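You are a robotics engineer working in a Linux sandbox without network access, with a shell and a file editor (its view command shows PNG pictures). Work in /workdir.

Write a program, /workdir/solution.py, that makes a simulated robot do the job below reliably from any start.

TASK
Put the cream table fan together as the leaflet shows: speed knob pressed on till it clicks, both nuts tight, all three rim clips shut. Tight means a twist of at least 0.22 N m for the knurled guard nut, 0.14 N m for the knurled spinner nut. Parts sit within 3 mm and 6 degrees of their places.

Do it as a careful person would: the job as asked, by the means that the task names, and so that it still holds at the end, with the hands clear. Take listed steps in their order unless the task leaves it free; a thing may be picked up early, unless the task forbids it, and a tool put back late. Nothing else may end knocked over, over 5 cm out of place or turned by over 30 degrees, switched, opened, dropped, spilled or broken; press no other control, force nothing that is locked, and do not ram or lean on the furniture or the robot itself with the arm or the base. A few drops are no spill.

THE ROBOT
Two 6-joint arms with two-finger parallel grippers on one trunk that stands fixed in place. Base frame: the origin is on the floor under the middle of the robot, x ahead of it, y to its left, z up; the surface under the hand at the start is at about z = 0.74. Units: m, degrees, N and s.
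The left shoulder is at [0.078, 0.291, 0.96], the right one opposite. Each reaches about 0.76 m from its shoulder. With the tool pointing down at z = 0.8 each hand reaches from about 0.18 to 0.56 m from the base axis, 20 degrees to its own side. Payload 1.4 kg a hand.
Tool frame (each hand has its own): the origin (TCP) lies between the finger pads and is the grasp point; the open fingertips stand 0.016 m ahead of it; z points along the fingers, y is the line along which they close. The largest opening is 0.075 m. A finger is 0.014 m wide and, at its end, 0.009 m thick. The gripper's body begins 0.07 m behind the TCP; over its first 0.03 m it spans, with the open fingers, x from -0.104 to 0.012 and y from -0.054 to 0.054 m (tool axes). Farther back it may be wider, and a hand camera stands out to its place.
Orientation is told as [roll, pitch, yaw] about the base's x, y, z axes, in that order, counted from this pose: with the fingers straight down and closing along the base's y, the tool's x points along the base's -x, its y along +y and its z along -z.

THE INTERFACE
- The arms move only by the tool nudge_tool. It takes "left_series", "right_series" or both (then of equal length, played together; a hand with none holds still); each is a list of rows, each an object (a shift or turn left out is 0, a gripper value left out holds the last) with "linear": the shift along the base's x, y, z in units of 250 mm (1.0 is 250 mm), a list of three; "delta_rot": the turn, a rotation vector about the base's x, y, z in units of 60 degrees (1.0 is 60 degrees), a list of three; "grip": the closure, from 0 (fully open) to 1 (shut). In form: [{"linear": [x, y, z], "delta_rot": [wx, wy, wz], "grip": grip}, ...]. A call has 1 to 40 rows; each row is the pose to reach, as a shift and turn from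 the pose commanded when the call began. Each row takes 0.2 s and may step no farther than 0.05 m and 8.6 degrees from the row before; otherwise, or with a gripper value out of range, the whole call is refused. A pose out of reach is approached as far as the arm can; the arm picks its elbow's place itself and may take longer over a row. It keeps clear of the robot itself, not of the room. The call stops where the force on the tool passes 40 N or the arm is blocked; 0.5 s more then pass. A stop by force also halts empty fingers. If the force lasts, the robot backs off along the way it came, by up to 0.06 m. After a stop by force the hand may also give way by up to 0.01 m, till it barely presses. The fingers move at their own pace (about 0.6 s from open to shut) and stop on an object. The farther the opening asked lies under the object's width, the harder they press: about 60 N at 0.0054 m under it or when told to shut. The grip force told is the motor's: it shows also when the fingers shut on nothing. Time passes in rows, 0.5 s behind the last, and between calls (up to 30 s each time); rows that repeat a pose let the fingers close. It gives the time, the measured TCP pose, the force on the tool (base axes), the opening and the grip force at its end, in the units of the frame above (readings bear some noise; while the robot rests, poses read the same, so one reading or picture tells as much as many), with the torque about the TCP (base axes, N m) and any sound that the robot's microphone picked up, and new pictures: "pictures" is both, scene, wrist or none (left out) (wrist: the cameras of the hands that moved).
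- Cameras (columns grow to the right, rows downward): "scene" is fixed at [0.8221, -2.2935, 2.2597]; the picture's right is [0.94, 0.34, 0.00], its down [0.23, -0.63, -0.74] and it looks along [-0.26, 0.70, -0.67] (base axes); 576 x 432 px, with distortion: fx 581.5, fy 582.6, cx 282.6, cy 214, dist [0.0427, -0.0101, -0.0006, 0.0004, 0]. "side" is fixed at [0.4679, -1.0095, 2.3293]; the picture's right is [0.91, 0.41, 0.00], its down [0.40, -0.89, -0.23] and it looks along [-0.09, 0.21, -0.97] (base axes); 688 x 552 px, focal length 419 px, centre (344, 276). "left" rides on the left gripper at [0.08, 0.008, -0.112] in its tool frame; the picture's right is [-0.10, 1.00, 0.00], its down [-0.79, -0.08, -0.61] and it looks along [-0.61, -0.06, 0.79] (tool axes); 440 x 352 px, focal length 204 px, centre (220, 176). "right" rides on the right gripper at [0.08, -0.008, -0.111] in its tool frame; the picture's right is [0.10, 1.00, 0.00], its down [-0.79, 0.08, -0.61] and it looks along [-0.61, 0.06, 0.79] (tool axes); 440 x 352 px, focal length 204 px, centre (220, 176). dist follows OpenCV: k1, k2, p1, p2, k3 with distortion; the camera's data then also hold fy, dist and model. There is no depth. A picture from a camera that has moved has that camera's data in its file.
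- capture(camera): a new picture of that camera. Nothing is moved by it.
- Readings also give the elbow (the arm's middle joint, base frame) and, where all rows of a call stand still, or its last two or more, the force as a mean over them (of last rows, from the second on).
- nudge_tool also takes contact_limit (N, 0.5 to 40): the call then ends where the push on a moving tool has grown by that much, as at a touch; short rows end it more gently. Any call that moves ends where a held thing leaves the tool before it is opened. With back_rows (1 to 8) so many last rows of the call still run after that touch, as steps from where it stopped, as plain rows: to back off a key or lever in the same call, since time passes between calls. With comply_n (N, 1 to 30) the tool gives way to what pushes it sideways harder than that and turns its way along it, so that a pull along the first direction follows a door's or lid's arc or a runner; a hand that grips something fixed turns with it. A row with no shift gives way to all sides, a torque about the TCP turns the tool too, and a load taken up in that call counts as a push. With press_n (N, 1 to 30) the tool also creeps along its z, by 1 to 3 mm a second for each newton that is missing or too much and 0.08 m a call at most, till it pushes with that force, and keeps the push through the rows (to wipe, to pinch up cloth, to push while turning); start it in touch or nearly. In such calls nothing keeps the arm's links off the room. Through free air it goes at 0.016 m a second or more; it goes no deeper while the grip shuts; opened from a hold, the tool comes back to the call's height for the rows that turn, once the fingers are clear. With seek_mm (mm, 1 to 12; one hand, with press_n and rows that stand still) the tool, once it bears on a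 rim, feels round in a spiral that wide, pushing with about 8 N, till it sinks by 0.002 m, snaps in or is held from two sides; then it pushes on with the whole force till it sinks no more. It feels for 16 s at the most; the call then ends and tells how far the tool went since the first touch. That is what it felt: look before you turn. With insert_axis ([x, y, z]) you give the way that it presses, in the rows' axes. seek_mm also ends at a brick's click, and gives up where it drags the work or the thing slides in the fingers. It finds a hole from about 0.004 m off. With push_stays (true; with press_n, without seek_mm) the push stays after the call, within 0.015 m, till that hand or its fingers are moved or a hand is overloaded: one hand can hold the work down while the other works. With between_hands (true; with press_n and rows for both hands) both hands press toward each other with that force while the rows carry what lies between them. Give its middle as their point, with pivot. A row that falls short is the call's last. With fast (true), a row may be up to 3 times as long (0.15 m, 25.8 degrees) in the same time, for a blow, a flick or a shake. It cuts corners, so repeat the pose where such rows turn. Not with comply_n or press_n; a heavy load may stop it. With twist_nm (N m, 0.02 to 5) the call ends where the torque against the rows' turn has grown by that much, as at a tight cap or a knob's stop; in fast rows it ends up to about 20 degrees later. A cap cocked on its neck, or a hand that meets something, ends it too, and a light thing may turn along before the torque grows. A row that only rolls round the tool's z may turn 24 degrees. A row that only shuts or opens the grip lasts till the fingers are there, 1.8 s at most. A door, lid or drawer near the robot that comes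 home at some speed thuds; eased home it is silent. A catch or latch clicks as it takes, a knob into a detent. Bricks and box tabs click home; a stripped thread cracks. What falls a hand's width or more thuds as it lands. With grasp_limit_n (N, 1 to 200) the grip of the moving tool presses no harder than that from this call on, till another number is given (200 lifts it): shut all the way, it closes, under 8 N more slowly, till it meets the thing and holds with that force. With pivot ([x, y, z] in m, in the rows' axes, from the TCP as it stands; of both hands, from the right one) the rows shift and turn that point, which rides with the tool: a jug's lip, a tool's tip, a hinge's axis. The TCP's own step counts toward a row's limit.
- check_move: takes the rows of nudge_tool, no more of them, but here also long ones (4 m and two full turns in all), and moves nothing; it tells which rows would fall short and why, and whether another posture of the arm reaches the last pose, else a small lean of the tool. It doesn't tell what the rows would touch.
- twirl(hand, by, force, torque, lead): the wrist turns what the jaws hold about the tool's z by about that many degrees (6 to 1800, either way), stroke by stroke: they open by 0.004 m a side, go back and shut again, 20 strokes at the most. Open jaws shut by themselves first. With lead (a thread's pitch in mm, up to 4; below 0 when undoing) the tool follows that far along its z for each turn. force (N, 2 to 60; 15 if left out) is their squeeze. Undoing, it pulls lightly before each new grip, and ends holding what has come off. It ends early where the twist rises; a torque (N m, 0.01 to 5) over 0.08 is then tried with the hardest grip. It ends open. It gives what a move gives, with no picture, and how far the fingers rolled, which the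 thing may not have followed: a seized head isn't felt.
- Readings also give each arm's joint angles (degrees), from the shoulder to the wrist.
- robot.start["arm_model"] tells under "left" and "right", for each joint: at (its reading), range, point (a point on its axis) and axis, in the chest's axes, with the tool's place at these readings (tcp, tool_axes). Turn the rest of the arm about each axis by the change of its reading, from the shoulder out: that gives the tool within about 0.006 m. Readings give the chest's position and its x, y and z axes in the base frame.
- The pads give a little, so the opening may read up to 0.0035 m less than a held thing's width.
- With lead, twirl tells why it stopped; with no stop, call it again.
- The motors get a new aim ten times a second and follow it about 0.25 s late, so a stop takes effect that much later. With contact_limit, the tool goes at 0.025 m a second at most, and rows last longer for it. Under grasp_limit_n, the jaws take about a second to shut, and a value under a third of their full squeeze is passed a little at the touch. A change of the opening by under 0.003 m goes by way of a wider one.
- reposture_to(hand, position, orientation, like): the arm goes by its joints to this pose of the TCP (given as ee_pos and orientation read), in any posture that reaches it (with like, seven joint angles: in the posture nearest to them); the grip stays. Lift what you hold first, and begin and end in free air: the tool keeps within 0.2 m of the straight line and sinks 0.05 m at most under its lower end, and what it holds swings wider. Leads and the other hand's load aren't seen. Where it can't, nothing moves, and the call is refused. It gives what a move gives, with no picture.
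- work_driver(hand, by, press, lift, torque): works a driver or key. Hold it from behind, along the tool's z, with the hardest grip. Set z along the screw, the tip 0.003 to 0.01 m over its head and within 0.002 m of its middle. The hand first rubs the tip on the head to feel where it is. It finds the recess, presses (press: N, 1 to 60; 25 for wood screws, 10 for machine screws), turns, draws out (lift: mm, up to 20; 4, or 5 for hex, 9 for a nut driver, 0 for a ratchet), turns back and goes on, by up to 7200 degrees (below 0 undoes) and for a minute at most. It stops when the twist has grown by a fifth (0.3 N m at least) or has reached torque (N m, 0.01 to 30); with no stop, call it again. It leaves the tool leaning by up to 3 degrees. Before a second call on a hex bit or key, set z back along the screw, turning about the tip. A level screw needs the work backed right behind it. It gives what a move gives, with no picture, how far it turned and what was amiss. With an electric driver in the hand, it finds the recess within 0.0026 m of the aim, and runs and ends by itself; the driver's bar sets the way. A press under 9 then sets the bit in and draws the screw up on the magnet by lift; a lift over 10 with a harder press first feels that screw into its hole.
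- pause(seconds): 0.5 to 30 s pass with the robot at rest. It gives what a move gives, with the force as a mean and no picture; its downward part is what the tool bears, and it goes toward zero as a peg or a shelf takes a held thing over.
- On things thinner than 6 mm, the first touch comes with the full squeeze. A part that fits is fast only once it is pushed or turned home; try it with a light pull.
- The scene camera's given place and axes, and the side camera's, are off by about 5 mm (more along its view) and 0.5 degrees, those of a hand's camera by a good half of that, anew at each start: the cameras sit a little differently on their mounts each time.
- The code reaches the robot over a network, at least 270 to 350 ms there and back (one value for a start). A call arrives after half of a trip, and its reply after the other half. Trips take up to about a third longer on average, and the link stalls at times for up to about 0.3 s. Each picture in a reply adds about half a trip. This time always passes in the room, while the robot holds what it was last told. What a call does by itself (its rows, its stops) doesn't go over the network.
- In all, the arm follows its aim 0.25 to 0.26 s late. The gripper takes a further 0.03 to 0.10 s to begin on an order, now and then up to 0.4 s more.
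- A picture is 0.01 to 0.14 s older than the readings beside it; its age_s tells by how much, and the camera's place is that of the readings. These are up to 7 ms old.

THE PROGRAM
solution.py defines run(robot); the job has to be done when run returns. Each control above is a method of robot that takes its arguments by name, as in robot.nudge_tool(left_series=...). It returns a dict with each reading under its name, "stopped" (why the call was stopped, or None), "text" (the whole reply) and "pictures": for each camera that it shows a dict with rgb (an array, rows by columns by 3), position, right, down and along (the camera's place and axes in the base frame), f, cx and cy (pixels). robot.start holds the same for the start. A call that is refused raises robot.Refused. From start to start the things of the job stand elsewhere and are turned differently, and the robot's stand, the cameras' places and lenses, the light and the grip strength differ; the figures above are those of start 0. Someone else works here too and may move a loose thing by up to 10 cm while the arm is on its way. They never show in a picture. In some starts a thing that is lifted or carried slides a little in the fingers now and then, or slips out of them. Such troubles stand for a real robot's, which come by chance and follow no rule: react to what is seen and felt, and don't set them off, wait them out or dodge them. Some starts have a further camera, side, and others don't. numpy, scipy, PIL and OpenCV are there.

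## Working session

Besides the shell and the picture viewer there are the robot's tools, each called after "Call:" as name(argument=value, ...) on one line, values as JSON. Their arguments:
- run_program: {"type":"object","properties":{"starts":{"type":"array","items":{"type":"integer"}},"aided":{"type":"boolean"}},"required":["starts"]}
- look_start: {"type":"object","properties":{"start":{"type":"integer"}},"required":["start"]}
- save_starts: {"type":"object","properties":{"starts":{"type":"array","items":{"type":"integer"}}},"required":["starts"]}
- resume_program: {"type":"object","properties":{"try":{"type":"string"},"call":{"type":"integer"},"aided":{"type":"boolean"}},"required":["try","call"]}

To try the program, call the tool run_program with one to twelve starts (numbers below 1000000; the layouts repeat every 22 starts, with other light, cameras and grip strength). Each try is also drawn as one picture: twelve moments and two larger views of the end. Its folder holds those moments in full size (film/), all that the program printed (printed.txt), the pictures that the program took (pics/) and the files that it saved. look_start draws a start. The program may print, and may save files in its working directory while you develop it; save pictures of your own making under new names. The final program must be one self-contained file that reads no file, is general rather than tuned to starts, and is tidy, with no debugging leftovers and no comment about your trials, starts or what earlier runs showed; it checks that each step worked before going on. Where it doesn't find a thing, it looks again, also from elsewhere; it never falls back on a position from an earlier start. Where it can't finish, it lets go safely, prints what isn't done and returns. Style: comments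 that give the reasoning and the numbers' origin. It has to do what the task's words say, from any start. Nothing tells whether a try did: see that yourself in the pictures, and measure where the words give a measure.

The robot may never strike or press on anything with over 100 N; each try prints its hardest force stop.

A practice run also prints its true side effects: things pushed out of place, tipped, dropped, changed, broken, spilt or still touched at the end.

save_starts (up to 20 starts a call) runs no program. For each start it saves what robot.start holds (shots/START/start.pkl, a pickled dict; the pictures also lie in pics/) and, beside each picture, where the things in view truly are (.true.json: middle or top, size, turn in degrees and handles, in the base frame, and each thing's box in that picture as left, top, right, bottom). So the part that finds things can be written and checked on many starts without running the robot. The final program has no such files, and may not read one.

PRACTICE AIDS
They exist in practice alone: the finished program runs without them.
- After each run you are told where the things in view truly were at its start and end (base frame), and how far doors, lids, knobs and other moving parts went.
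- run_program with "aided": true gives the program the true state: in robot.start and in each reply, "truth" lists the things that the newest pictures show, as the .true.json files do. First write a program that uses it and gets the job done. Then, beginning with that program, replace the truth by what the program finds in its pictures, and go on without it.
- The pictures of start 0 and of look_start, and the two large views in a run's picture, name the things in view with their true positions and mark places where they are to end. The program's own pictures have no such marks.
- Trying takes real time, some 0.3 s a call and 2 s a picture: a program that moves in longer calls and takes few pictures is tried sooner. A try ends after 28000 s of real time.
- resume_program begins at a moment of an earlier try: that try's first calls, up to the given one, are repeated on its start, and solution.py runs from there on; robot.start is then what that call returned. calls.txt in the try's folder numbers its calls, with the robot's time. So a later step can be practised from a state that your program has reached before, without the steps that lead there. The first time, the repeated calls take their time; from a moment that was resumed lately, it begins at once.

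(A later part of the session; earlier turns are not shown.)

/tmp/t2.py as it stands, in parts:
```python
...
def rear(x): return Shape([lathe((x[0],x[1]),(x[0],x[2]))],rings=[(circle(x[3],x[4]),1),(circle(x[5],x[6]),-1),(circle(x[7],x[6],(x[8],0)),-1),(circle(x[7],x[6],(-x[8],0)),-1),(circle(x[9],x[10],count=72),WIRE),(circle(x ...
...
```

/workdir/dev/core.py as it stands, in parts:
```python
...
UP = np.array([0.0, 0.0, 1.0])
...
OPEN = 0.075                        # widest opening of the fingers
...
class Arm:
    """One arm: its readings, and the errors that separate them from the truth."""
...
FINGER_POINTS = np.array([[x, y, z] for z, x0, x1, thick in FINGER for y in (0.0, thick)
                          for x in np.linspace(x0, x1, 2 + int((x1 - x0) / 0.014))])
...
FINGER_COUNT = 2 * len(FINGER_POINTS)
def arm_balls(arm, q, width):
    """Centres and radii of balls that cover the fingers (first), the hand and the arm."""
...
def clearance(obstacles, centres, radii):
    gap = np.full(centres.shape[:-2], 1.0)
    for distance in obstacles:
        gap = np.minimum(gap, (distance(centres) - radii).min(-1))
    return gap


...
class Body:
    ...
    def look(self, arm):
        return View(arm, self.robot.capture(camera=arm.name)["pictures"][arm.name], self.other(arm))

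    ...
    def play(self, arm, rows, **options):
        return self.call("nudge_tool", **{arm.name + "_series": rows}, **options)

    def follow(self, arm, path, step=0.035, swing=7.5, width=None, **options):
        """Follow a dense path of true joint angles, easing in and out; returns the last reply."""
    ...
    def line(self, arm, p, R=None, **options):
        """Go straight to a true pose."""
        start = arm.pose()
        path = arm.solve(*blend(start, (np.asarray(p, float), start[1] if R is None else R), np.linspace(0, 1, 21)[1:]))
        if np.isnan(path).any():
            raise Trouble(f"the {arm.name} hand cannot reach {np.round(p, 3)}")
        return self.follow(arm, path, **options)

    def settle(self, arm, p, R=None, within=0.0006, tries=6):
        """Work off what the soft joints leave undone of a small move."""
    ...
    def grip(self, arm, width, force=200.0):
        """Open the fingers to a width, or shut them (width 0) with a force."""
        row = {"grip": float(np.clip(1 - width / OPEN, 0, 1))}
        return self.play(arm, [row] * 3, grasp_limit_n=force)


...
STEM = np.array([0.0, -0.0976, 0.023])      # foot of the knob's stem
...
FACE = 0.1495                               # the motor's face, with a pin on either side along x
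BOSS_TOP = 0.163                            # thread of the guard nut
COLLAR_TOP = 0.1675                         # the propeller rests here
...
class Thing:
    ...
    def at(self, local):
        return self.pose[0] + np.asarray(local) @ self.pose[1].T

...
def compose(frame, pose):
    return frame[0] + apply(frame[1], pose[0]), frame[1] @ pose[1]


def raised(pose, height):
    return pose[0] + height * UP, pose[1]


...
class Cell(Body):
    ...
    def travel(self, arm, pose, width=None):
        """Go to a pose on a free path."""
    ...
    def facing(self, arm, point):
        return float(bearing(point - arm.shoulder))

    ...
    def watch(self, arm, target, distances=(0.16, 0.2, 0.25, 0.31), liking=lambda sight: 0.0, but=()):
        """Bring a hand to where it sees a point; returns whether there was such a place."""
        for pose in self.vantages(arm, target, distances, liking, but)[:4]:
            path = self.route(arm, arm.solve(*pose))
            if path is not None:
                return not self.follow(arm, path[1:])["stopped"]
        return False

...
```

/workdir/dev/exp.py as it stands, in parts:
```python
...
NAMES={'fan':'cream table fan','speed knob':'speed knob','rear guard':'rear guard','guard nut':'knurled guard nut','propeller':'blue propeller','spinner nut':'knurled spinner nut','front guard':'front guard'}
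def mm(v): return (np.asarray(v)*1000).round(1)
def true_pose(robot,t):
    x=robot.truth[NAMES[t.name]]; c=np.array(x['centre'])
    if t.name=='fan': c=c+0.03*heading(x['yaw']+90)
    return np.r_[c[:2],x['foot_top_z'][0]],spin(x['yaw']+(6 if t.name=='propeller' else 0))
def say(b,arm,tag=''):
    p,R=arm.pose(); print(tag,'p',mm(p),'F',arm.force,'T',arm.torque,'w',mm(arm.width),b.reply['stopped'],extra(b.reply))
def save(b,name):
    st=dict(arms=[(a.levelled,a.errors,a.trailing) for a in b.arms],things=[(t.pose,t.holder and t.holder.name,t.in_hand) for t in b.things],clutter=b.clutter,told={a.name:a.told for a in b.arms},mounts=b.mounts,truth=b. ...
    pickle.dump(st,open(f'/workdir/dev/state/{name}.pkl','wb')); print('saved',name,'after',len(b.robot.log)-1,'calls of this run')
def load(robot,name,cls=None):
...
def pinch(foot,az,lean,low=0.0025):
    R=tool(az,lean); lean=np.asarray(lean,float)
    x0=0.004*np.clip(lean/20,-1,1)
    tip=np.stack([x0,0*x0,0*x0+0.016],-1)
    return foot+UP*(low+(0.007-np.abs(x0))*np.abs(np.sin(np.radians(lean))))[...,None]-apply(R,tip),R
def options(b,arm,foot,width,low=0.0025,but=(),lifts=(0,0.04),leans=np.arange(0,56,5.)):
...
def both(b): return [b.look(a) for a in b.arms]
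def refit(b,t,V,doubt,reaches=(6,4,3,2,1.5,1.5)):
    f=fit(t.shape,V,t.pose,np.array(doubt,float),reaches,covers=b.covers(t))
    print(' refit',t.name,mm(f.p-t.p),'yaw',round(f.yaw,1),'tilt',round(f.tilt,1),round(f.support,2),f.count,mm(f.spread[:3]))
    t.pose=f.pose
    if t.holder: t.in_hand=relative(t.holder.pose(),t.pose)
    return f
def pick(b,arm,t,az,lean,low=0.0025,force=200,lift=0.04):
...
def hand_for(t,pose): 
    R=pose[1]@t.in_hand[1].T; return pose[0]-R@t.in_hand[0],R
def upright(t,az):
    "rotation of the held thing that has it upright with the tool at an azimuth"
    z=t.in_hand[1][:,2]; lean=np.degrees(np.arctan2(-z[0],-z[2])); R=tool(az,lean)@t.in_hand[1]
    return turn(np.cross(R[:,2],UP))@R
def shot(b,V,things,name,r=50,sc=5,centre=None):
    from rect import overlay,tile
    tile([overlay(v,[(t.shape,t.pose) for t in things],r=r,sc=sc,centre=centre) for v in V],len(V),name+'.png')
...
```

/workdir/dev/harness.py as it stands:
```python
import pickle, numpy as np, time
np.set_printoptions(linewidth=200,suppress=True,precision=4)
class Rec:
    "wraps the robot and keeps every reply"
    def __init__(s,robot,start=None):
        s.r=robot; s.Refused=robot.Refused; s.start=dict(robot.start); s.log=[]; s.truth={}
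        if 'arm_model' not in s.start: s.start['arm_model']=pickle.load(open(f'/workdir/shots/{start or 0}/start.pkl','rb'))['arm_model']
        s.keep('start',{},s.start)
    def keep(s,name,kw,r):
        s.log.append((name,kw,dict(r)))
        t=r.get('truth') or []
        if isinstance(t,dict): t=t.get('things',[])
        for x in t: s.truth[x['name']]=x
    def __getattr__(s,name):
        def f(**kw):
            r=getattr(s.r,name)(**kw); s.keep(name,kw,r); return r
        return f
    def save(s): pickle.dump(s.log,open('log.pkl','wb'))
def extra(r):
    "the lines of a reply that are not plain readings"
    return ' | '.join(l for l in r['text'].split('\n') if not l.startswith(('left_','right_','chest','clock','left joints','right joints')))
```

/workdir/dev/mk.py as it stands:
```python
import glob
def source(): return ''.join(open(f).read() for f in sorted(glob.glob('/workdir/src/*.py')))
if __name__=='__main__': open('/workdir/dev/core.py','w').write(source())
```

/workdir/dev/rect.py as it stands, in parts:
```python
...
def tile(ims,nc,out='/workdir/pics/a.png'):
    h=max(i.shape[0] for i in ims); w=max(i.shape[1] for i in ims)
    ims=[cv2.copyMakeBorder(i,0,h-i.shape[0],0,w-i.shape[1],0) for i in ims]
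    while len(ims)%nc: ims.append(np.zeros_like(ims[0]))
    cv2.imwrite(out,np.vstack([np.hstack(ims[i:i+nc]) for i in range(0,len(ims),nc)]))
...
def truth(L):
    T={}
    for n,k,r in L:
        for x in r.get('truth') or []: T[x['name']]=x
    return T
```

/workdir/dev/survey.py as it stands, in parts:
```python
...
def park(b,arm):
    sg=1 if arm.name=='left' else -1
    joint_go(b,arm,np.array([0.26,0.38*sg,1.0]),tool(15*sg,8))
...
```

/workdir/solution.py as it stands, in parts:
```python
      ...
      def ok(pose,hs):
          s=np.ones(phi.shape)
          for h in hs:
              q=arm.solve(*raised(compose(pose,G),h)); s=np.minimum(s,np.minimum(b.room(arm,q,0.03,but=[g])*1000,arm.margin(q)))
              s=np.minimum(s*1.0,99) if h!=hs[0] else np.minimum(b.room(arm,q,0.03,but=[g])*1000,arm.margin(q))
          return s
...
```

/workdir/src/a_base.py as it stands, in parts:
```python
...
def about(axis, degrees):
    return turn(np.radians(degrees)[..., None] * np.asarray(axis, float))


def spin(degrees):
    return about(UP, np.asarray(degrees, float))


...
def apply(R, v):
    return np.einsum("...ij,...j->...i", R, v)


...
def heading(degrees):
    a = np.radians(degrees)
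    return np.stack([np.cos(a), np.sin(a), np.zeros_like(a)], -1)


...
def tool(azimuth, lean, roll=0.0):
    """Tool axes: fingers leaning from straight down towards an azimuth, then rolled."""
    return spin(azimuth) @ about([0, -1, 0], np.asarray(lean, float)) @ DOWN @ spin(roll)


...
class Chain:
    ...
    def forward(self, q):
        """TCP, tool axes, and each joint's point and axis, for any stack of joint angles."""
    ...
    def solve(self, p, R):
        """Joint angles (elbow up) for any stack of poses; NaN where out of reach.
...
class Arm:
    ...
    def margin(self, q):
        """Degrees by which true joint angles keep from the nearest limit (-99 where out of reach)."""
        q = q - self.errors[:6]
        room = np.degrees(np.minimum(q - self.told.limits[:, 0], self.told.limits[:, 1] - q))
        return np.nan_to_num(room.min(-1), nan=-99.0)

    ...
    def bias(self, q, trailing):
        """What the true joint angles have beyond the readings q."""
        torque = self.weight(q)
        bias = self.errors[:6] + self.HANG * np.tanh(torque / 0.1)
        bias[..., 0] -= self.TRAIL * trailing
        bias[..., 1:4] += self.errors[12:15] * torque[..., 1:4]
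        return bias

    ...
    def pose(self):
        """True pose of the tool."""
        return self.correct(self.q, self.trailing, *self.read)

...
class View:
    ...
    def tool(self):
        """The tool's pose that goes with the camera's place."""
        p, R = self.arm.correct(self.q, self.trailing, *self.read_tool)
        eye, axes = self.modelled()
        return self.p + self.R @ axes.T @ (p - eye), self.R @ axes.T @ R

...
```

Call:
resume_program(try="009_start1", call=80, aided=true)

```text
start 1: the program ran to its end; ended at 203 s after 34 calls; force stops 0; side effects: none; picture: runs/013_start1/film.png
truly, at the start (base frame, m): cream table fan middle [0.429, -0.07, 0.841], turned -42.0 degrees; rear guard middle [0.563, -0.206, 0.757], turned -38.0 degrees; blue propeller middle [0.67, -0.009, 0.753], turned 39.0 degrees; front guard middle [0.289, 0.08, 0.768], turned -35.0 degrees; speed knob middle [0.462, 0.11, 0.749], turned 54.0 degrees; knurled guard nut middle [0.514, 0.054, 0.747], turned 136.0 degrees; knurled spinner nut middle [0.354, 0.254, 0.749], turned -148.0 degrees; back rim clip middle [0.349, 0.164, 0.748], turned to 110.0 degrees (shut 0.0, open 110.0); right rim clip middle [0.332, -0.014, 0.748], turned to 110.0 degrees (shut 0.0, open 110.0); left rim clip middle [0.186, 0.09, 0.748], turned to 110.0 degrees (shut 0.0, open 110.0); red plug middle [0.288, 0.285, 0.746], turned -45.0 degrees; red test lead middle [0.181, 0.207, 0.742]; red plug middle [0.26, 0.314, 0.746], turned -45.0 degrees; yellow plug middle [0.232, 0.342, 0.746], turned -45.0 degrees; yellow test lead middle [0.124, 0.263, 0.742]; red plug middle [0.175, 0.398, 0.746], turned -45.0 degrees
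truly, at the end (base frame, m): cream table fan middle [0.429, -0.07, 0.841], turned -42.0 degrees; rear guard middle [0.449, -0.047, 0.907], turned -43.0 degrees; blue propeller middle [0.67, -0.009, 0.753], turned 39.0 degrees; front guard middle [0.289, 0.08, 0.768], turned -35.0 degrees; speed knob middle [0.383, -0.12, 0.773], turned 42.0 degrees; knurled guard nut middle [0.514, 0.054, 0.747], turned 136.0 degrees; knurled spinner nut middle [0.354, 0.254, 0.749], turned -148.0 degrees; right rim clip middle [0.332, -0.014, 0.748], turned to 110.0 degrees (shut 0.0, open 110.0); left rim clip middle [0.186, 0.09, 0.748], turned to 110.0 degrees (shut 0.0, open 110.0); red test lead middle [0.181, 0.207, 0.742]; leaflet middle [0.748, 0.195, 0.872], turned -43.0 degrees; red plug middle [0.288, 0.285, 0.746], turned -45.0 degrees; red plug middle [0.26, 0.314, 0.746], turned -45.0 degrees; yellow test lead middle [0.124, 0.263, 0.742]
truly, parts that move: back rim clip turns from 0 (shut) to 110 (open) degrees: 110 at the start, 110 to 110 on the way, 110 at the end; right rim clip turns from 0 (shut) to 110 (open) degrees: 110 at the start, 110 to 110 on the way, 110 at the end; left rim clip turns from 0 (shut) to 110 (open) degrees: 110 at the start, 110 to 110 on the way, 110 at the end
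  0.      11.4636  40.6203]
 [ 11.4619   1.       0.     290.       0.      11.4619  33.9627]
 [ 11.4617   1.       0.     300.       0.      11.4617  24.7293]
 [ 10.6994   1.       0.     240.       0.      11.4849  10.6994]
 [ 10.5654  -1.       0.     220.       5.      11.0654  38.2331]
 [ 10.5567  -1.       0.     230.       5.      11.0567  40.2587]
 [ 10.5479  -1.       0.     240.       5.      11.0479  40.2565]] 167
 refit rear guard [-1.8 -0.9  1.7] yaw -39.8 tilt 0.0 0.94 647 [0.1 0.1 0.2]
at grasp p [ 464.9 -231.   777.2] F [ 0.2 -1.3  0.1] T [-0.01  0.   -0.05] w 30.0 None 
saved r0 after 9 calls of this run
gripped p [ 465.2 -231.   777. ] F [ 0.4 -0.9 -0.3] T [-0.01  0.01 -0.02] w 3.8 None 
 refit rear guard [ 1.2 -1.6  1.9] yaw -41.4 tilt 2.5 0.95 628 [0.3 0.1 0.2]
lifted p [ 457.4 -232.1  818.4] F [-0.1  0.  -2. ] T [0.   0.05 0.01] w 3.8 None 
 refit rear guard [-0.2 -0.3 -0.3] yaw -41.7 tilt 2.2 0.94 624 [0.3 0.1 0.2]
{'name': 'rear guard', 'centre': [0.555, -0.209, 0.796], 'size': [0.18, 0.18, 0.034], 'yaw': -40.0, 'tilt': 2, 'foot_top_z': [0.775, 0.816]}
 refit rear guard [-0.3  0.3 -0.2] yaw -42.9 tilt 0.5 0.92 605 [0.3 0.1 0.2]
watch True
 refit fan [-0.5 -2.  -0.6] yaw -43.4 tilt 0.0 0.47 436 [0.1 0.1 0.2]
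 refit rear guard [ 0.8 -0.8 -0.6] yaw -43.3 tilt 0.2 0.84 1143 [0.1 0.1 0.1]
0.0004443439911868304 [ 0.3  0.  17.7]
 refit fan [-0.2 -0.4 -0.2] yaw -43.7 tilt 0.0 0.49 453 [0.1 0.1 0.2]
 refit rear guard [-0.2  0.  -0.3] yaw -43.1 tilt 0.2 0.89 1227 [0.1 0.1 0.1]
0.0006501853537303256 [ 0.3  0.5 17.6]
saved r2 after 25 calls of this run
down p [354.1 -63.7 940.4] F [ 0.7 -0.5 -0.1] T [-0.03  0.07 -0.01] w 3.8 None 
[ 0.5  1.4 15. ]
down p [353.5 -64.5 930.8] F [ 0.2  0.5 -0.1] T [-0.01  0.11  0.01] w 3.8 None 
[-0.1 -0.4  5. ]
down p [353.7 -64.  926.8] F [ 0.7  0.  -0.2] T [0.02 0.05 0.03] w 3.8 None 
[0.1 0.3 1.1]
down p [353.8 -64.1 926.1] F [ 0.   0.  -0.4] T [0.08 0.01 0.04] w 3.5 None 
[0.1 0.3 0.5]
 refit rear guard [0.3 0.3 0.1] yaw -44.0 tilt 0.2 0.8 1057 [0.1 0.1 0.1]
[0.4 0.6 0.6] -43.69597940411194 {'name': 'rear guard', 'centre': [0.449, -0.047, 0.907], 'size': [0.18, 0.18, 0.034], 'yaw': -43.0, 'tilt': 0, 'foot_top_z': [0.89, 0.924]}
 refit rear guard [-0.1 -0.2 -0.1] yaw -43.9 tilt 0.2 0.79 1067 [0.1 0.1 0.1]
[0.3 0.4 0.5] -43.69597940411194 {'name': 'rear guard', 'centre': [0.449, -0.047, 0.907], 'size': [0.18, 0.18, 0.034], 'yaw': -43.0, 'tilt': 0, 'foot_top_z': [0.89, 0.924]}
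saved r3 after 34 calls of this run
```

```bash
cd /workdir
cat > /tmp/t11.py <<'EOF'
import sys; sys.path.insert(0,'/workdir/dev')
from exp import *
s=pickle.load(open('/workdir/shots/1/start.pkl','rb')); a=Arm(s,'right'); print(np.degrees(a.told.limits))
for d in (0.45,0.48,0.52,0.56):
  for z in (0.892,0.935,0.965):
    out=[]
    for lean in (0,10,15,20,25,30,35,40,45,50):
        az=np.arange(-130,131,5.); foot=a.shoulder*[1,1,0]+d*heading(32)+z*UP
        p,R=pinch(foot,32+az,lean+0*az); ok=a.margin(a.solve(p,R))>8
        out.append('%d:%s'%(lean,'%d..%d'%(az[ok].min(),az[ok].max()) if ok.any() else '-'))
    print(d,z,*out)
EOF
python3 /tmp/t11.py; tail -3 runs/013_start1/calls.txt
```

```text
[[-148.  173.]
 [ -88.  118.]
 [   2.  175.]
 [ -88.   88.]
 [   2.  178.]
 [-118.  118.]]
0.45 0.892 0:-115..115 10:-110..110 15:-95..95 20:-90..90 25:-90..90 30:-85..85 35:-85..85 40:-85..85 45:-80..80 50:-80..80
0.45 0.935 0:- 10:-40..40 15:-65..65 20:-70..70 25:-75..75 30:-75..75 35:-75..75 40:-75..75 45:-75..75 50:-75..75
0.45 0.965 0:- 10:- 15:-35..35 20:-55..55 25:-65..65 30:-65..65 35:-70..70 40:-70..70 45:-70..70 50:-70..70
0.48 0.892 0:-110..110 10:-60..60 15:-75..75 20:-80..80 25:-80..80 30:-80..80 35:-80..80 40:-80..80 45:-80..80 50:-80..80
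0.48 0.935 0:- 10:- 15:-35..35 20:-55..55 25:-65..65 30:-70..70 35:-70..70 40:-70..70 45:-70..70 50:-75..75
0.48 0.965 0:- 10:- 15:- 20:-35..35 25:-50..50 30:-60..60 35:-65..65 40:-65..65 45:-70..70 50:-70..70
0.52 0.892 0:- 10:- 15:- 20:-50..50 25:-60..60 30:-65..65 35:-70..70 40:-70..70 45:-70..70 50:-70..70
0.52 0.935 0:- 10:- 15:- 20:-5..5 25:-45..45 30:-55..55 35:-60..60 40:-65..65 45:-65..65 50:-70..70
0.52 0.965 0:- 10:- 15:- 20:- 25:-25..25 30:-45..45 35:-55..55 40:-60..60 45:-60..60 50:-65..65
0.56 0.892 0:- 10:- 15:- 20:- 25:-20..20 30:-45..45 35:-55..55 40:-60..60 45:-60..60 50:-65..65
0.56 0.935 0:- 10:- 15:- 20:- 25:- 30:-25..25 35:-40..40 40:-50..50 45:-55..55 50:-60..60
0.56 0.965 0:- 10:- 15:- 20:- 25:- 30:- 35:-30..30 40:-45..45 45:-50..50 50:-55..55
112 202.1 s nudge_tool
113 202.4 s capture
114 202.8 s capture
```

```bash
cd /workdir && cat >> dev/exp.py <<'EOF'
def best_az(b,arm,foot,lean,w,low=0.0025,but=()):
    a,l,s=options(b,arm,foot,w,low,but,leans=np.array([float(lean)])); i=np.argmax(np.minimum(s[0],.02)-1e-5*abs(np.arange(15)-7)); print('az',a[0,i],mm(s[0])); return a[0,i]
def tr(b,t):
    x=b.robot.truth[NAMES[t.name]]; return (x['centre'],x['yaw'],x['tilt'],x['foot_top_z'])
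EOF
cat > solution.py <<'EOF'
import sys
sys.path.insert(0,'/workdir/dev')
from exp import *
def run(robot):
    b=load(robot,'r3')
    try: go(b)
    finally: b.robot.save()
def go(b):
    arm=b.right; o=b.left; n=b.nut; lean=35
    p,R=arm.pose(); b.line(arm,p-0.035*R[:,2],step=0.015); b.park(o)
    pick(b,arm,n,best_az(b,arm,n.p,lean,0.07,0.004,[n]),lean,low=0.004)
    refit(b,n,[b.look(arm)],[.002,.002,.002,3,3,0])
    seat=lambda h:b.fan.at([0,0,BOSS_TOP+h]); az=b.facing(arm,b.fan.p)
    b.travel(arm,hand_for(n,(seat(0.06),upright(n,az))))
    b.settle(arm,*hand_for(n,(seat(0.05),upright(n,az))),within=0.002)
    b.line(arm,*hand_for(n,(seat(0.012),upright(n,az))),step=0.008)
    print('watch',b.watch(o,seat(0.01),distances=(0.2,0.25,0.3),liking=lambda s:-abs(s[:,2]+0.6)-abs(s@heading(az)),but=[n,b.fan]))
    for i in range(2):
        V=both(b); refit(b,b.rear,V,[.002,.002,.001,0,0,0.5],(3,2,1.5)); refit(b,n,V,[.002,.002,.002,2,2,0],(4,3,2,1.5))
        b.fan.pose=(np.r_[b.rear.p[:2],b.rear.p[2]-FACE],b.fan.pose[1])
        shot(b,V,[n,b.rear],'n%d'%i,r=70,sc=4)
        print(b.settle(arm,*hand_for(n,(seat(0.005),upright(n,az))),within=0.0007),mm(n.p-seat(0)))
    r=b.play(arm,[{}]*10,press_n=6,seek_mm=3,insert_axis=[0,0,-1]); say(b,arm,'seek'); print(mm(n.p-seat(0)))
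    V=both(b); refit(b,n,V,[.002,.002,.002,2,2,0],(4,3,2,1.5)); shot(b,V,[n,b.rear],'n2',r=70,sc=4); print(mm(n.p-seat(0)),tr(b,n),tr(b,b.fan))
    save(b,'n1')
    foot=lambda:np.r_[seat(0)[:2],n.p[2]]
    def stroke(a0,a1,dz,**kw):
        A=np.linspace(a0,a1,40); p,R=pinch(foot(),az+A,lean+0*A,0.004); p[:,2]+=np.linspace(0,dz,40)
        return b.follow(arm,arm.solve(p,R)[1:],**kw)
    a0=0
    for k in range(6):
        stroke(a0,-55,-0.001,swing=6); say(b,arm,'turned')
        n.holder=None; b.grip(arm,0.056)
        V=both(b); refit(b,n,V,[.0005,.0005,.002,2,2,0],(4,3,2,1.5)); print(mm(n.p-seat(0)),tr(b,n),tr(b,b.fan))
        stroke(-55,55,0); b.settle(arm,*pinch(foot(),az+55,lean,0.004),within=0.001); a0=55
        b.grip(arm,0,20); say(b,arm,'grip')
    save(b,'n2')
EOF
```

```text
(no output)
```

Call:
resume_program(try="013_start1", call=112, aided=true)

```text
start 1: the program crashed; ended at 205 s after 2 calls; force stops 0; side effects: tf rear is still touched; picture: runs/014_start1/film.png
truly, at the start (base frame, m): cream table fan middle [0.429, -0.07, 0.841], turned -42.0 degrees; rear guard middle [0.563, -0.206, 0.757], turned -38.0 degrees; blue propeller middle [0.67, -0.009, 0.753], turned 39.0 degrees; front guard middle [0.289, 0.08, 0.768], turned -35.0 degrees; speed knob middle [0.462, 0.11, 0.749], turned 54.0 degrees; knurled guard nut middle [0.514, 0.054, 0.747], turned 136.0 degrees; knurled spinner nut middle [0.354, 0.254, 0.749], turned -148.0 degrees; back rim clip middle [0.349, 0.164, 0.748], turned to 110.0 degrees (shut 0.0, open 110.0); right rim clip middle [0.332, -0.014, 0.748], turned to 110.0 degrees (shut 0.0, open 110.0); left rim clip middle [0.186, 0.09, 0.748], turned to 110.0 degrees (shut 0.0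, open 110.0); red plug middle [0.288, 0.285, 0.746], turned -45.0 degrees; red test lead middle [0.181, 0.207, 0.742]; red plug middle [0.26, 0.314, 0.746], turned -45.0 degrees; yellow plug middle [0.232, 0.342, 0.746], turned -45.0 degrees; yellow test lead middle [0.124, 0.263, 0.742]; red plug middle [0.175, 0.398, 0.746], turned -45.0 degrees
truly, at the end (base frame, m): cream table fan middle [0.429, -0.07, 0.841], turned -42.0 degrees; rear guard middle [0.546, -0.212, 0.76], turned -41.0 degrees; blue propeller middle [0.67, -0.009, 0.753], turned 39.0 degrees; front guard middle [0.289, 0.08, 0.768], turned -35.0 degrees; speed knob middle [0.383, -0.12, 0.773], turned 42.0 degrees; knurled guard nut middle [0.514, 0.054, 0.747], turned 136.0 degrees; knurled spinner nut middle [0.354, 0.254, 0.749], turned -148.0 degrees; yellow plug middle [0.232, 0.342, 0.746], turned -45.0 degrees; yellow plug middle [0.203, 0.37, 0.746], turned -45.0 degrees; red plug middle [0.26, 0.314, 0.746], turned -45.0 degrees; red plug middle [0.175, 0.398, 0.746], turned -45.0 degrees; red plug middle [0.288, 0.285, 0.746], turned -45.0 degrees; yellow test lead middle [0.124, 0.263, 0.742]; red test lead middle [0.181, 0.207, 0.742]
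truly, parts that move: back rim clip turns from 0 (shut) to 110 (open) degrees: 110 at the start, 110 to 110 on the way, 110 at the end; right rim clip turns from 0 (shut) to 110 (open) degrees: 110 at the start, 110 to 110 on the way, 110 at the end; left rim clip turns from 0 (shut) to 110 (open) degrees: 110 at the start, 110 to 110 on the way, 110 at the end
az -12.451786885440036 [-1000.    -14.1   -13.9   -17.2   -28.4   -32.8   -27.6   -32.5   -35.5   -38.2   -34.7   -31.    -26.4   -34.  -1000. ]
Traceback (most recent call last):
  File "solution.py", line 6, in run
    try: go(b)
         ~~^^^
  File "solution.py", line 11, in go
    pick(b,arm,n,best_az(b,arm,n.p,lean,0.07,0.004,[n]),lean,low=0.004)
    ~~~~^^^^^^^^^^^^^^^^^^^^^^^^^^^^^^^^^^^^^^^^^^^^^^^^^^^^^^^^^^^^^^^
  File "/workdir/dev/exp.py", line 68, in pick
    b.travel(arm,raised(pinch(t.p,az,lean,low),0.04),min(OPEN,w+0.025))
    ~~~~~~~~^^^^^^^^^^^^^^^^^^^^^^^^^^^^^^^^^^^^^^^^^^^^^^^^^^^^^^^^^^^
  File "/workdir/dev/core.py", line 1015, in travel
    raise Trouble(f"the {arm.name} hand finds no free way to {np.round(pose[0], 3)}")
core.Trouble: the right hand finds no free way to [0.506 0.048 0.801]
```

View /workdir/runs/014_start1/film.png

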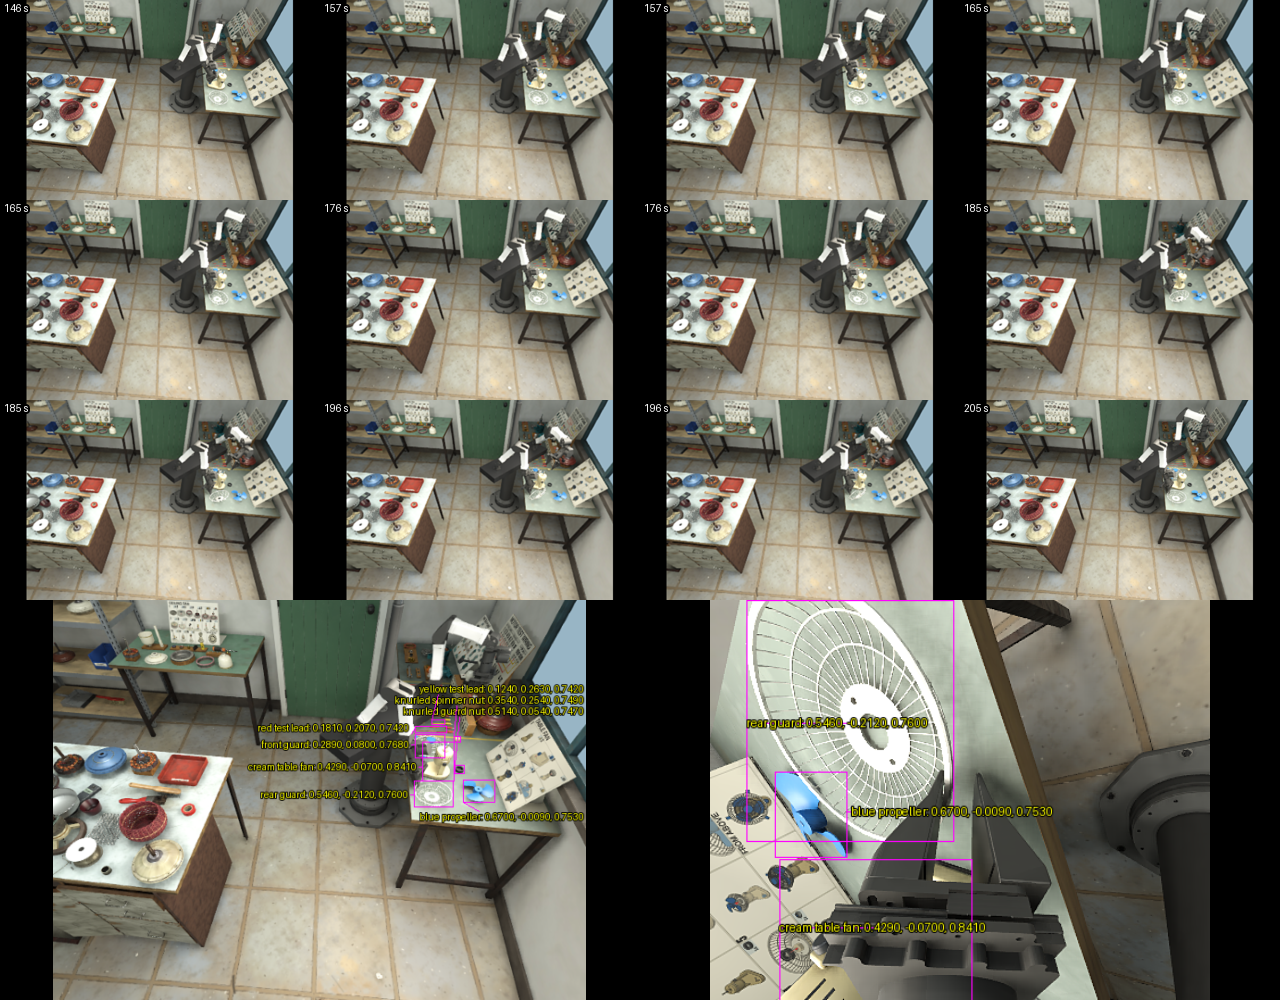

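```bash
cd /workdir && diff <(cut -c1-60 runs/013_start1/calls.txt) <(cut -c1-60 runs/014_start1/calls.txt) | head -40; ls -la runs/014_start1; python3 - <<'EOF'
import pickle
for r in ('013_start1','014_start1'):
    L=pickle.load(open(f'/workdir/runs/{r}/log.pkl','rb'))
    x=L[-3][2] if r<'014' else L[0][2]
    print(x['text'][:1500])
EOF
```

```text
84,114c84,114
< 84 161.5 s nudge_tool
< 85 161.8 s capture
< 86 163.9 s nudge_tool
< 87 165.6 s nudge_tool
< 88 166.8 s nudge_tool
< 89 168.0 s nudge_tool
< 90 169.7 s nudge_tool
< 91 169.9 s capture
< 92 172.2 s nudge_tool
< 93 172.5 s capture
< 94 176.6 s nudge_tool
< 95 176.9 s capture
< 96 178.8 s nudge_tool
< 97 181.2 s nudge_tool
< 98 186.3 s nudge_tool
< 99 186.6 s capture
< 100 187.0 s capture
< 101 188.6 s nudge_tool
< 102 189.8 s nudge_tool
< 103 191.0 s nudge_tool
< 104 191.3 s capture
< 105 191.7 s capture
< 106 193.8 s nudge_tool
< 107 196.0 s nudge_tool
< 108 197.8 s nudge_tool
< 109 199.4 s nudge_tool
< 110 199.7 s capture
< 111 200.2 s capture
< 112 202.1 s nudge_tool
< 113 202.4 s capture
< 114 202.8 s capture
---
> 84 161.4 s nudge_tool
> 85 161.7 s capture
> 86 163.7 s nudge_tool
> 87 165.5 s nudge_tool
> 88 166.5 s nudge_tool
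> 89 167.7 s nudge_tool
> 90 169.3 s nudge_tool
total 1412
drwxr-xr-x  3 agent agent    4096 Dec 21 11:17 .
drwxr-xr-x 15 agent agent    4096 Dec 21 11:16 ..
-rw-r--r--  1 agent agent    2331 Jan  1  1970 calls.txt
drwxr-xr-x  2 agent agent    4096 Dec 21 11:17 film
-rw-r--r--  1 agent agent 1403043 Jan  1  1970 film.png
-rw-r--r--  1 agent agent   15533 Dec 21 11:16 log.pkl
-rw-r--r--  1 agent agent    1044 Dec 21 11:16 printed.txt
-rw-r--r--  1 agent agent    2051 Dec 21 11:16 solution.py
clock: 202.1
left_ee_pos: [0.4575, 0.0074, 0.9886]
left_orientation: [-4.6, -48.9, -98.4]
left_wrist_force: [-1.3, -0.3, -0.1]
left_mean force: [-0.69, 0.12, -0.07]
left_torque: [0.01, -0.02, -0.04]
left_grip_width: 0.0751
left_grasp_force: 0.1
left_joint angles: [25.2, 45.7, 0.0, 44.6, 77.7, 42.1, -70.0]
left_elbow: [0.2522, 0.2092, 1.1408]
right_ee_pos: [0.3541, -0.0502, 0.9328]
right_orientation: [-33.9, -1.8, 97.0]
right_wrist_force: [0.3, -0.8, -0.7]
right_mean force: [-0.11, -0.11, -0.06]
right_torque: [-0.01, 0.06, -0.01]
right_grip_width: 0.0194
right_grasp_force: 0.1
right_joint angles: [54.6, 10.9, 0.0, 111.4, 32.3, 113.2, -47.2]
right_elbow: [0.0989, -0.2424, 1.2186]
right joints allow a turn about the tool's z of: [170.0, -70.0]
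chest position: [0.0, 0.0001, 0.9598]
chest axes: [[1.0, 0.0, 0.0], [0.0, 1.0, 0.0], [0.0, 0.0, 1.0]]
clock: 198.7
left_ee_pos: [0.4578, 0.0076, 0.9861]
left_orientation: [-4.5, -48.5, -98.6]
left_wrist_force: [-1.5, 1.4, -1.2]
left_mean force: [-0.93, 0.51, -0.33]
left_torque: [0.0, 0.0, 0.04]
left_grip_width: 0.0751
left_grasp_force: 0.1
left_joint angles: [25.3, 45.8, 0.0, 44.9, 77.5, 42.5, -70.2]
left_elbow: [0.2489, 0.211, 1.1444]
right_ee_pos: [0.4781, -0.2179, 0.768]
right_orientation: [-37.9, -0.5, 98.1]
right_wrist_force: [-6.9, 0.2, 14.6]
right_mean force: [-7.85, 0.18, 15.17]
right_torque: [0.08, 0.26, 0.05]
right_grip_width: 0.0198
right_grasp_force: 0.0
right_joint angles: [19.5, 33.4, 0.0, 132.1, -22.8, 96.6, -80.7]
right_elbow: [0.2172, -0.2444, 1.1795]
right joints allow a turn about the tool's z of: [210.0, -30.0]
chest position: [-0.0003, 0.0002, 0.9598]
chest axes: [[1.0, 0.0, 0.0004], [0.0, 1.0, -0.0001], [-0.0004, 0.0001, 1.0]]
```

```bash
cd /workdir
cat > src/h_carry.py <<'EOF'


# ---------------------------------------------------------------- grasping and carrying

TURNS = np.arange(0, 360, 10.0)     # ways round a part from which a hand may come
LEANS = np.arange(0, 56, 5.0)
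TIPS = np.tile(FINGER_POINTS[:, 2], 2) > -0.02


def fingertip(lean):
    """The point of the fingertips' end that a leaning hand brings onto a part's axis: near the lower corner."""
    ahead = 0.004 * np.clip(np.asarray(lean, float) / 20, -1, 1)
    return np.stack([ahead, 0 * ahead, 0 * ahead + 0.016], -1)


def pinch(azimuth, lean, low):
    """Tool poses that hold an upright cylinder, with the fingertips' lowest corner `low` over its foot.

    The fingers close along a level line, so the lean does not matter to the part."""
    azimuth, lean = np.broadcast_arrays(np.asarray(azimuth, float), np.asarray(lean, float))
    R, tip = tool(azimuth, lean), fingertip(lean)
    height = low + (0.007 - np.abs(tip[..., 0])) * np.abs(np.sin(np.radians(lean)))
    return height[..., None] * UP - apply(R, tip), R


def rim_grasps():
    """Tool poses on the rear guard's rim. Its wall slopes by 33 degrees, and so must the pads."""
    side, lean, way = np.meshgrid([90.0, -90.0], np.arange(-10, 31, 5.0), TURNS, indexing="ij")
    slope = about([0, 1, 0], 33.0)
    R = slope @ tool(side, lean)
    p = [0.0868, 0, 0.033] - 0.012 * slope[:, 2] - apply(R, fingertip(lean))
    return apply(spin(way), p).reshape(-1, len(TURNS), 3), (spin(way) @ R).reshape(-1, len(TURNS), 3, 3), np.abs(lean).reshape(-1, len(TURNS))


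class Hold:
    """The ways to hold a part: rows of like grasps, each from all ways round, in the part's frame."""

    def __init__(self, width, force, low=None, allowed=None):
        self.width, self.force, self.low = width, force, low
        self.opening = min(OPEN, width + 0.024)
        if low is None:
            self.p, self.R, lean = rim_grasps()
        else:
            way, lean = np.meshgrid(TURNS, LEANS)
            self.p, self.R = pinch(way, lean, low)
        self.cost = 0.003 * lean        # the more upright the hand, the better
        self.allowed = np.ones(len(TURNS), bool) if allowed is None else allowed

    def pose(self, row, way):
        return self.p[row, way], self.R[row, way]


class Carrier(Cell):
    """Finds grasps, picks parts up and sets them down."""

    def __init__(self, robot):
        super().__init__(robot)
        # A finger beside the propeller's hub stands in a gap between blades; the other one then
        # stands over the low half of a blade, which leaves the hub's upper 12 mm to hold.
        by_blades = np.isin((TURNS + 90) % 60, (40, 50))
        self.holds = {self.knob: Hold(0.0266, 50, 0.003), self.nut: Hold(0.0442, 40, 0.003),
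                      self.spinner: Hold(0.0302, 40, 0.004), self.propeller: Hold(0.0396, 50, 0.014, by_blades),
                      self.front: Hold(0.0494, 50, 0.0455), self.rear: Hold(0.005, 60)}

    def ease(self, arm, poses, lift, width, but):
        """How easily a hand comes down on grasp poses: 1 is ample, under 0 it does not work."""
        q, above = arm.solve(*poses), arm.solve(*raised(poses, lift))
        ease = (np.minimum(arm.margin(q), arm.margin(above)) - 5) / 20
        fine = ease > 0
        if fine.any():
            obstacles = self.obstacles(arm, but)
            centres, radii = arm_balls(arm, q[fine], width)
            centres[:, :FINGER_COUNT][:, TIPS, 2] += 0.012      # the fingertips are meant to come near the ground
            room = np.minimum(clearance(obstacles, centres, radii), clearance(obstacles, *arm_balls(arm, above[fine], width)))
            ease[fine] = np.minimum(ease[fine], (room - 0.006) / 0.012)
        return np.minimum(ease, 1)

    def ease_at(self, arm, part, pose, lift):
        hold = self.holds[part]
        return self.ease(arm, compose(pose, (hold.p, hold.R)), lift, hold.opening, [part])

    def pairing(self, part, at_start, at_end, period):
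        """Best grasp for both ends of a carry: its ease, row and way, and by how much the part's goal is turned."""
        hold = self.holds[part]
        shifts = np.arange(0, len(TURNS), int((period or 10) / 10))
        both = np.array([np.minimum(at_start, np.roll(at_end, -shift, 1)) + 0.1 * (at_start + np.roll(at_end, -shift, 1))
                         for shift in shifts])
        fine = np.array([np.minimum(at_start, np.roll(at_end, -shift, 1)) > 0 for shift in shifts]) & hold.allowed
        marks = np.where(fine, 1 + both - hold.cost, -1)
        shift, row, way = np.unravel_index(marks.argmax(), marks.shape)
        return marks.max(), row, way, TURNS[shifts[shift]]

    def hand_for(self, part, pose):
        """The tool pose that has a held part at a pose."""
        R = pose[1] @ part.in_hand[1].T
        return pose[0] - R @ part.in_hand[0], R
EOF
python3 dev/mk.py; cat > dev/offline.py <<'EOF'
"planning without the robot, on the true layouts"
import sys,json,glob; sys.path.insert(0,'/workdir/dev')
from exp import *
class Fake:
    def __init__(s,k): s.start=pickle.load(open(f'/workdir/shots/{k}/start.pkl','rb'))
def layout(k,cls,shift=(-0.008,0,0)):
    T={}
    for f in glob.glob(f'/workdir/shots/{k}/pics/*.true.json')+glob.glob(f'/workdir/shots/{k+22}/pics/*.true.json'):
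        for x in json.load(open(f))['things']: T.setdefault(x['name'],x)
    r=Fake(k); r.truth=T; b=cls(r)
    for t in b.things: p,R=true_pose(r,t); t.pose=(p+shift,R)
    for a in b.arms: put(a,(np.array([0.26,0.38*a.side,1.0]),tool(15*a.side,8)))
    x=T.get('leaflet')
    if x:
        u,v=np.meshgrid(np.linspace(-.2,.2,30),np.linspace(-.18,.18,30)); y=x['yaw']
        b.clutter=cKDTree(np.array(x['centre'])+shift+u.reshape(-1,1)*heading(y)+v.reshape(-1,1)*(heading(y+90)+UP)*0.707)
    return b
def put(a,pose):
    q=a.solve(*pose); a.q=q-a.bias(q,0); a.read=a.told.forward(a.q)[:2]
EOF
cat > /tmp/t12.py <<'EOF'
import sys; sys.path.insert(0,'/workdir/dev')
from offline import *
for k in range(22):
    b=layout(k,Carrier); f=b.fan; out=[]; t0=time.time()
    for part,loc,lift,per in [(b.knob,STEM,.03,None),(b.rear,[0,0,FACE],.07,180),(b.nut,[0,0,FACE+.002],.065,None),(b.propeller,[0,0,COLLAR_TOP],.05,None),(b.spinner,[0,0,.193],.03,None),(b.front,[0,0,.181],.035,120)]:
        seat=(f.at(loc),f.pose[1]); s=part.name[:5]
        for arm in b.arms[::-1]:
            e1,e2=b.ease_at(arm,part,part.pose,0.04),b.ease_at(arm,part,seat,lift); m,row,way,sh=b.pairing(part,e1,e2,per)
            s+=' %s%s'%(arm.name[0].upper(),'%.1f@%d'%(m-1,row*5) if m>0 else '-'+'p'*int(e1.max()<=0)+'s'*int(e2.max()<=0))
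        out.append(s.ljust(26)); part.pose=seat
    print(k,*out,'%.1f'%(time.time()-t0))
EOF
python3 /tmp/t12.py
```

```text
0 speed R0.8@35 L0.8@40      rear  R1.2@5 L-p           guard R0.6@35 L0.6@25      prope R1.1@50 L1.1@50      spinn R-p L0.9@30          front R1.1@35 L1.1@35      2.7
1 speed R0.8@35 L0.8@40      rear  R1.2@10 L-p          guard R-p L0.2@45          prope R0.2@55 L1.1@50      spinn R0.9@35 L0.9@30      front R1.1@30 L1.1@40      2.3
2 speed R0.2@30 L0.5@40      rear  R1.2@10 L-p          guard R- L0.6@25           prope R0.6@45 L-p          spinn R0.4@40 L0.9@30      front R1.1@30 L1.1@35      2.2
3 speed R0.5@50 L-           rear  R1.2@10 L-p          guard R0.2@40 L-s          prope R-p L-p              spinn R0.9@30 L-           front R1.1@35 L1.0@55      1.6
4 speed R0.8@35 L0.5@35      rear  R1.2@10 L-p          guard R0.2@45 L0.6@30      prope R- L0.3@55           spinn R0.9@30 L0.9@30      front R1.1@40 L1.1@50      2.2
5 speed R0.6@40 L0.8@40      rear  R1.2@10 L1.1@40      guard R0.6@35 L0.7@20      prope R1.1@40 L1.1@45      spinn R0.9@35 L0.9@25      front R1.0@30 L1.1@35      2.6
6 speed R0.8@35 L0.8@40      rear  R1.2@10 L-p          guard R0.2@45 L0.6@25      prope R0.8@45 L-p          spinn R0.0@50 L0.9@30      front R1.1@30 L1.1@35      2.3
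7 speed R0.8@35 L0.7@45      rear  R1.2@10 L-p          guard R0.6@25 L0.6@30      prope R0.4@50 L-p          spinn R0.9@25 L0.9@30      front R1.1@35 L1.1@35      2.1
8 speed R0.8@40 L0.8@40      rear  R1.2@10 L-p          guard R-p L0.2@45          prope R0.3@55 L-p          spinn R0.9@35 L0.9@35      front R1.1@30 L1.1@40      2.0
9 speed R0.5@50 L0.8@40      rear  R1.2@10 L-p          guard R0.6@30 L0.6@35      prope R-p L-p              spinn R-p L0.9@35          front R1.1@30 L1.1@40      1.7
10 speed R-s L0.8@40          rear  R1.2@10 L-p          guard R-p L0.6@30          prope R-p L-p              spinn R0.9@35 L0.9@35      front R1.1@30 L1.1@40      1.7
11 speed R0.8@40 L0.8@40      rear  R1.2@10 L-p          guard R0.2@45 L0.6@30      prope R0.2@45 L-0.1@55     spinn R0.9@30 L0.9@30      front R1.1@30 L1.1@35      2.1
12 speed R0.3@50 L0.8@35      rear  R1.2@10 L-p          guard R0.3@40 L0.6@30      prope R-p L-p              spinn R-p L0.9@35          front R1.1@35 L1.1@40      1.9
13 speed R-p L-               rear  R1.2@10 L-p          guard R0.2@35 L0.2@45      prope R-p L-p              spinn R0.9@45 L0.9@45      front R1.1@30 L1.1@50      1.6
14 speed R0.8@40 L0.8@40      rear  R1.2@10 L-p          guard R0.6@35 L0.6@25      prope R0.7@45 L0.3@55      spinn R0.9@30 L0.9@30      front R1.1@30 L1.1@35      2.4
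15 speed R0.8@35 L0.8@40      rear  R1.2@10 L0.8@35      guard R-p L0.6@25          prope R0.7@45 L-p          spinn R0.9@40 L0.9@30      front R1.1@35 L1.1@35      2.1
16 speed R0.8@35 L0.8@40      rear  R1.2@10 L0.7@5       guard R-0.1@45 L0.6@25     prope R0.7@45 L-p          spinn R-p L-p              front R1.1@30 L1.1@35      2.1
17 speed R0.8@35 L-           rear  R1.2@10 L-p          guard R0.3@40 L-s          prope R-p L0.6@50          spinn R0.9@40 L0.6@50      front R1.1@35 L1.0@55      1.7
18 speed R0.8@35 L-           rear  R1.2@10 L-p          guard R0.6@40 L-s          prope R-p L-p              spinn R0.9@25 L0.6@50      front R1.1@30 L1.0@55      1.7
19 speed R0.5@50 L0.8@40      rear  R1.2@10 L-p          guard R0.6@35 L0.6@30      prope R0.2@45 L1.1@40      spinn R0.9@25 L0.9@30      front R1.1@30 L1.1@45      2.6
20 speed R0.1@50 L0.5@50      rear  R0.5@35 L-p          guard R-p L0.6@40          prope R-p L-p              spinn R-p L0.9@40          front R1.1@30 L1.1@45      1.7
21 speed R-ps L0.7@45         rear  R1.2@10 L-p          guard R0.6@35 L0.6@30      prope R- L-p               spinn R0.9@35 L0.9@35      front R1.1@30 L1.1@35      1.9
```

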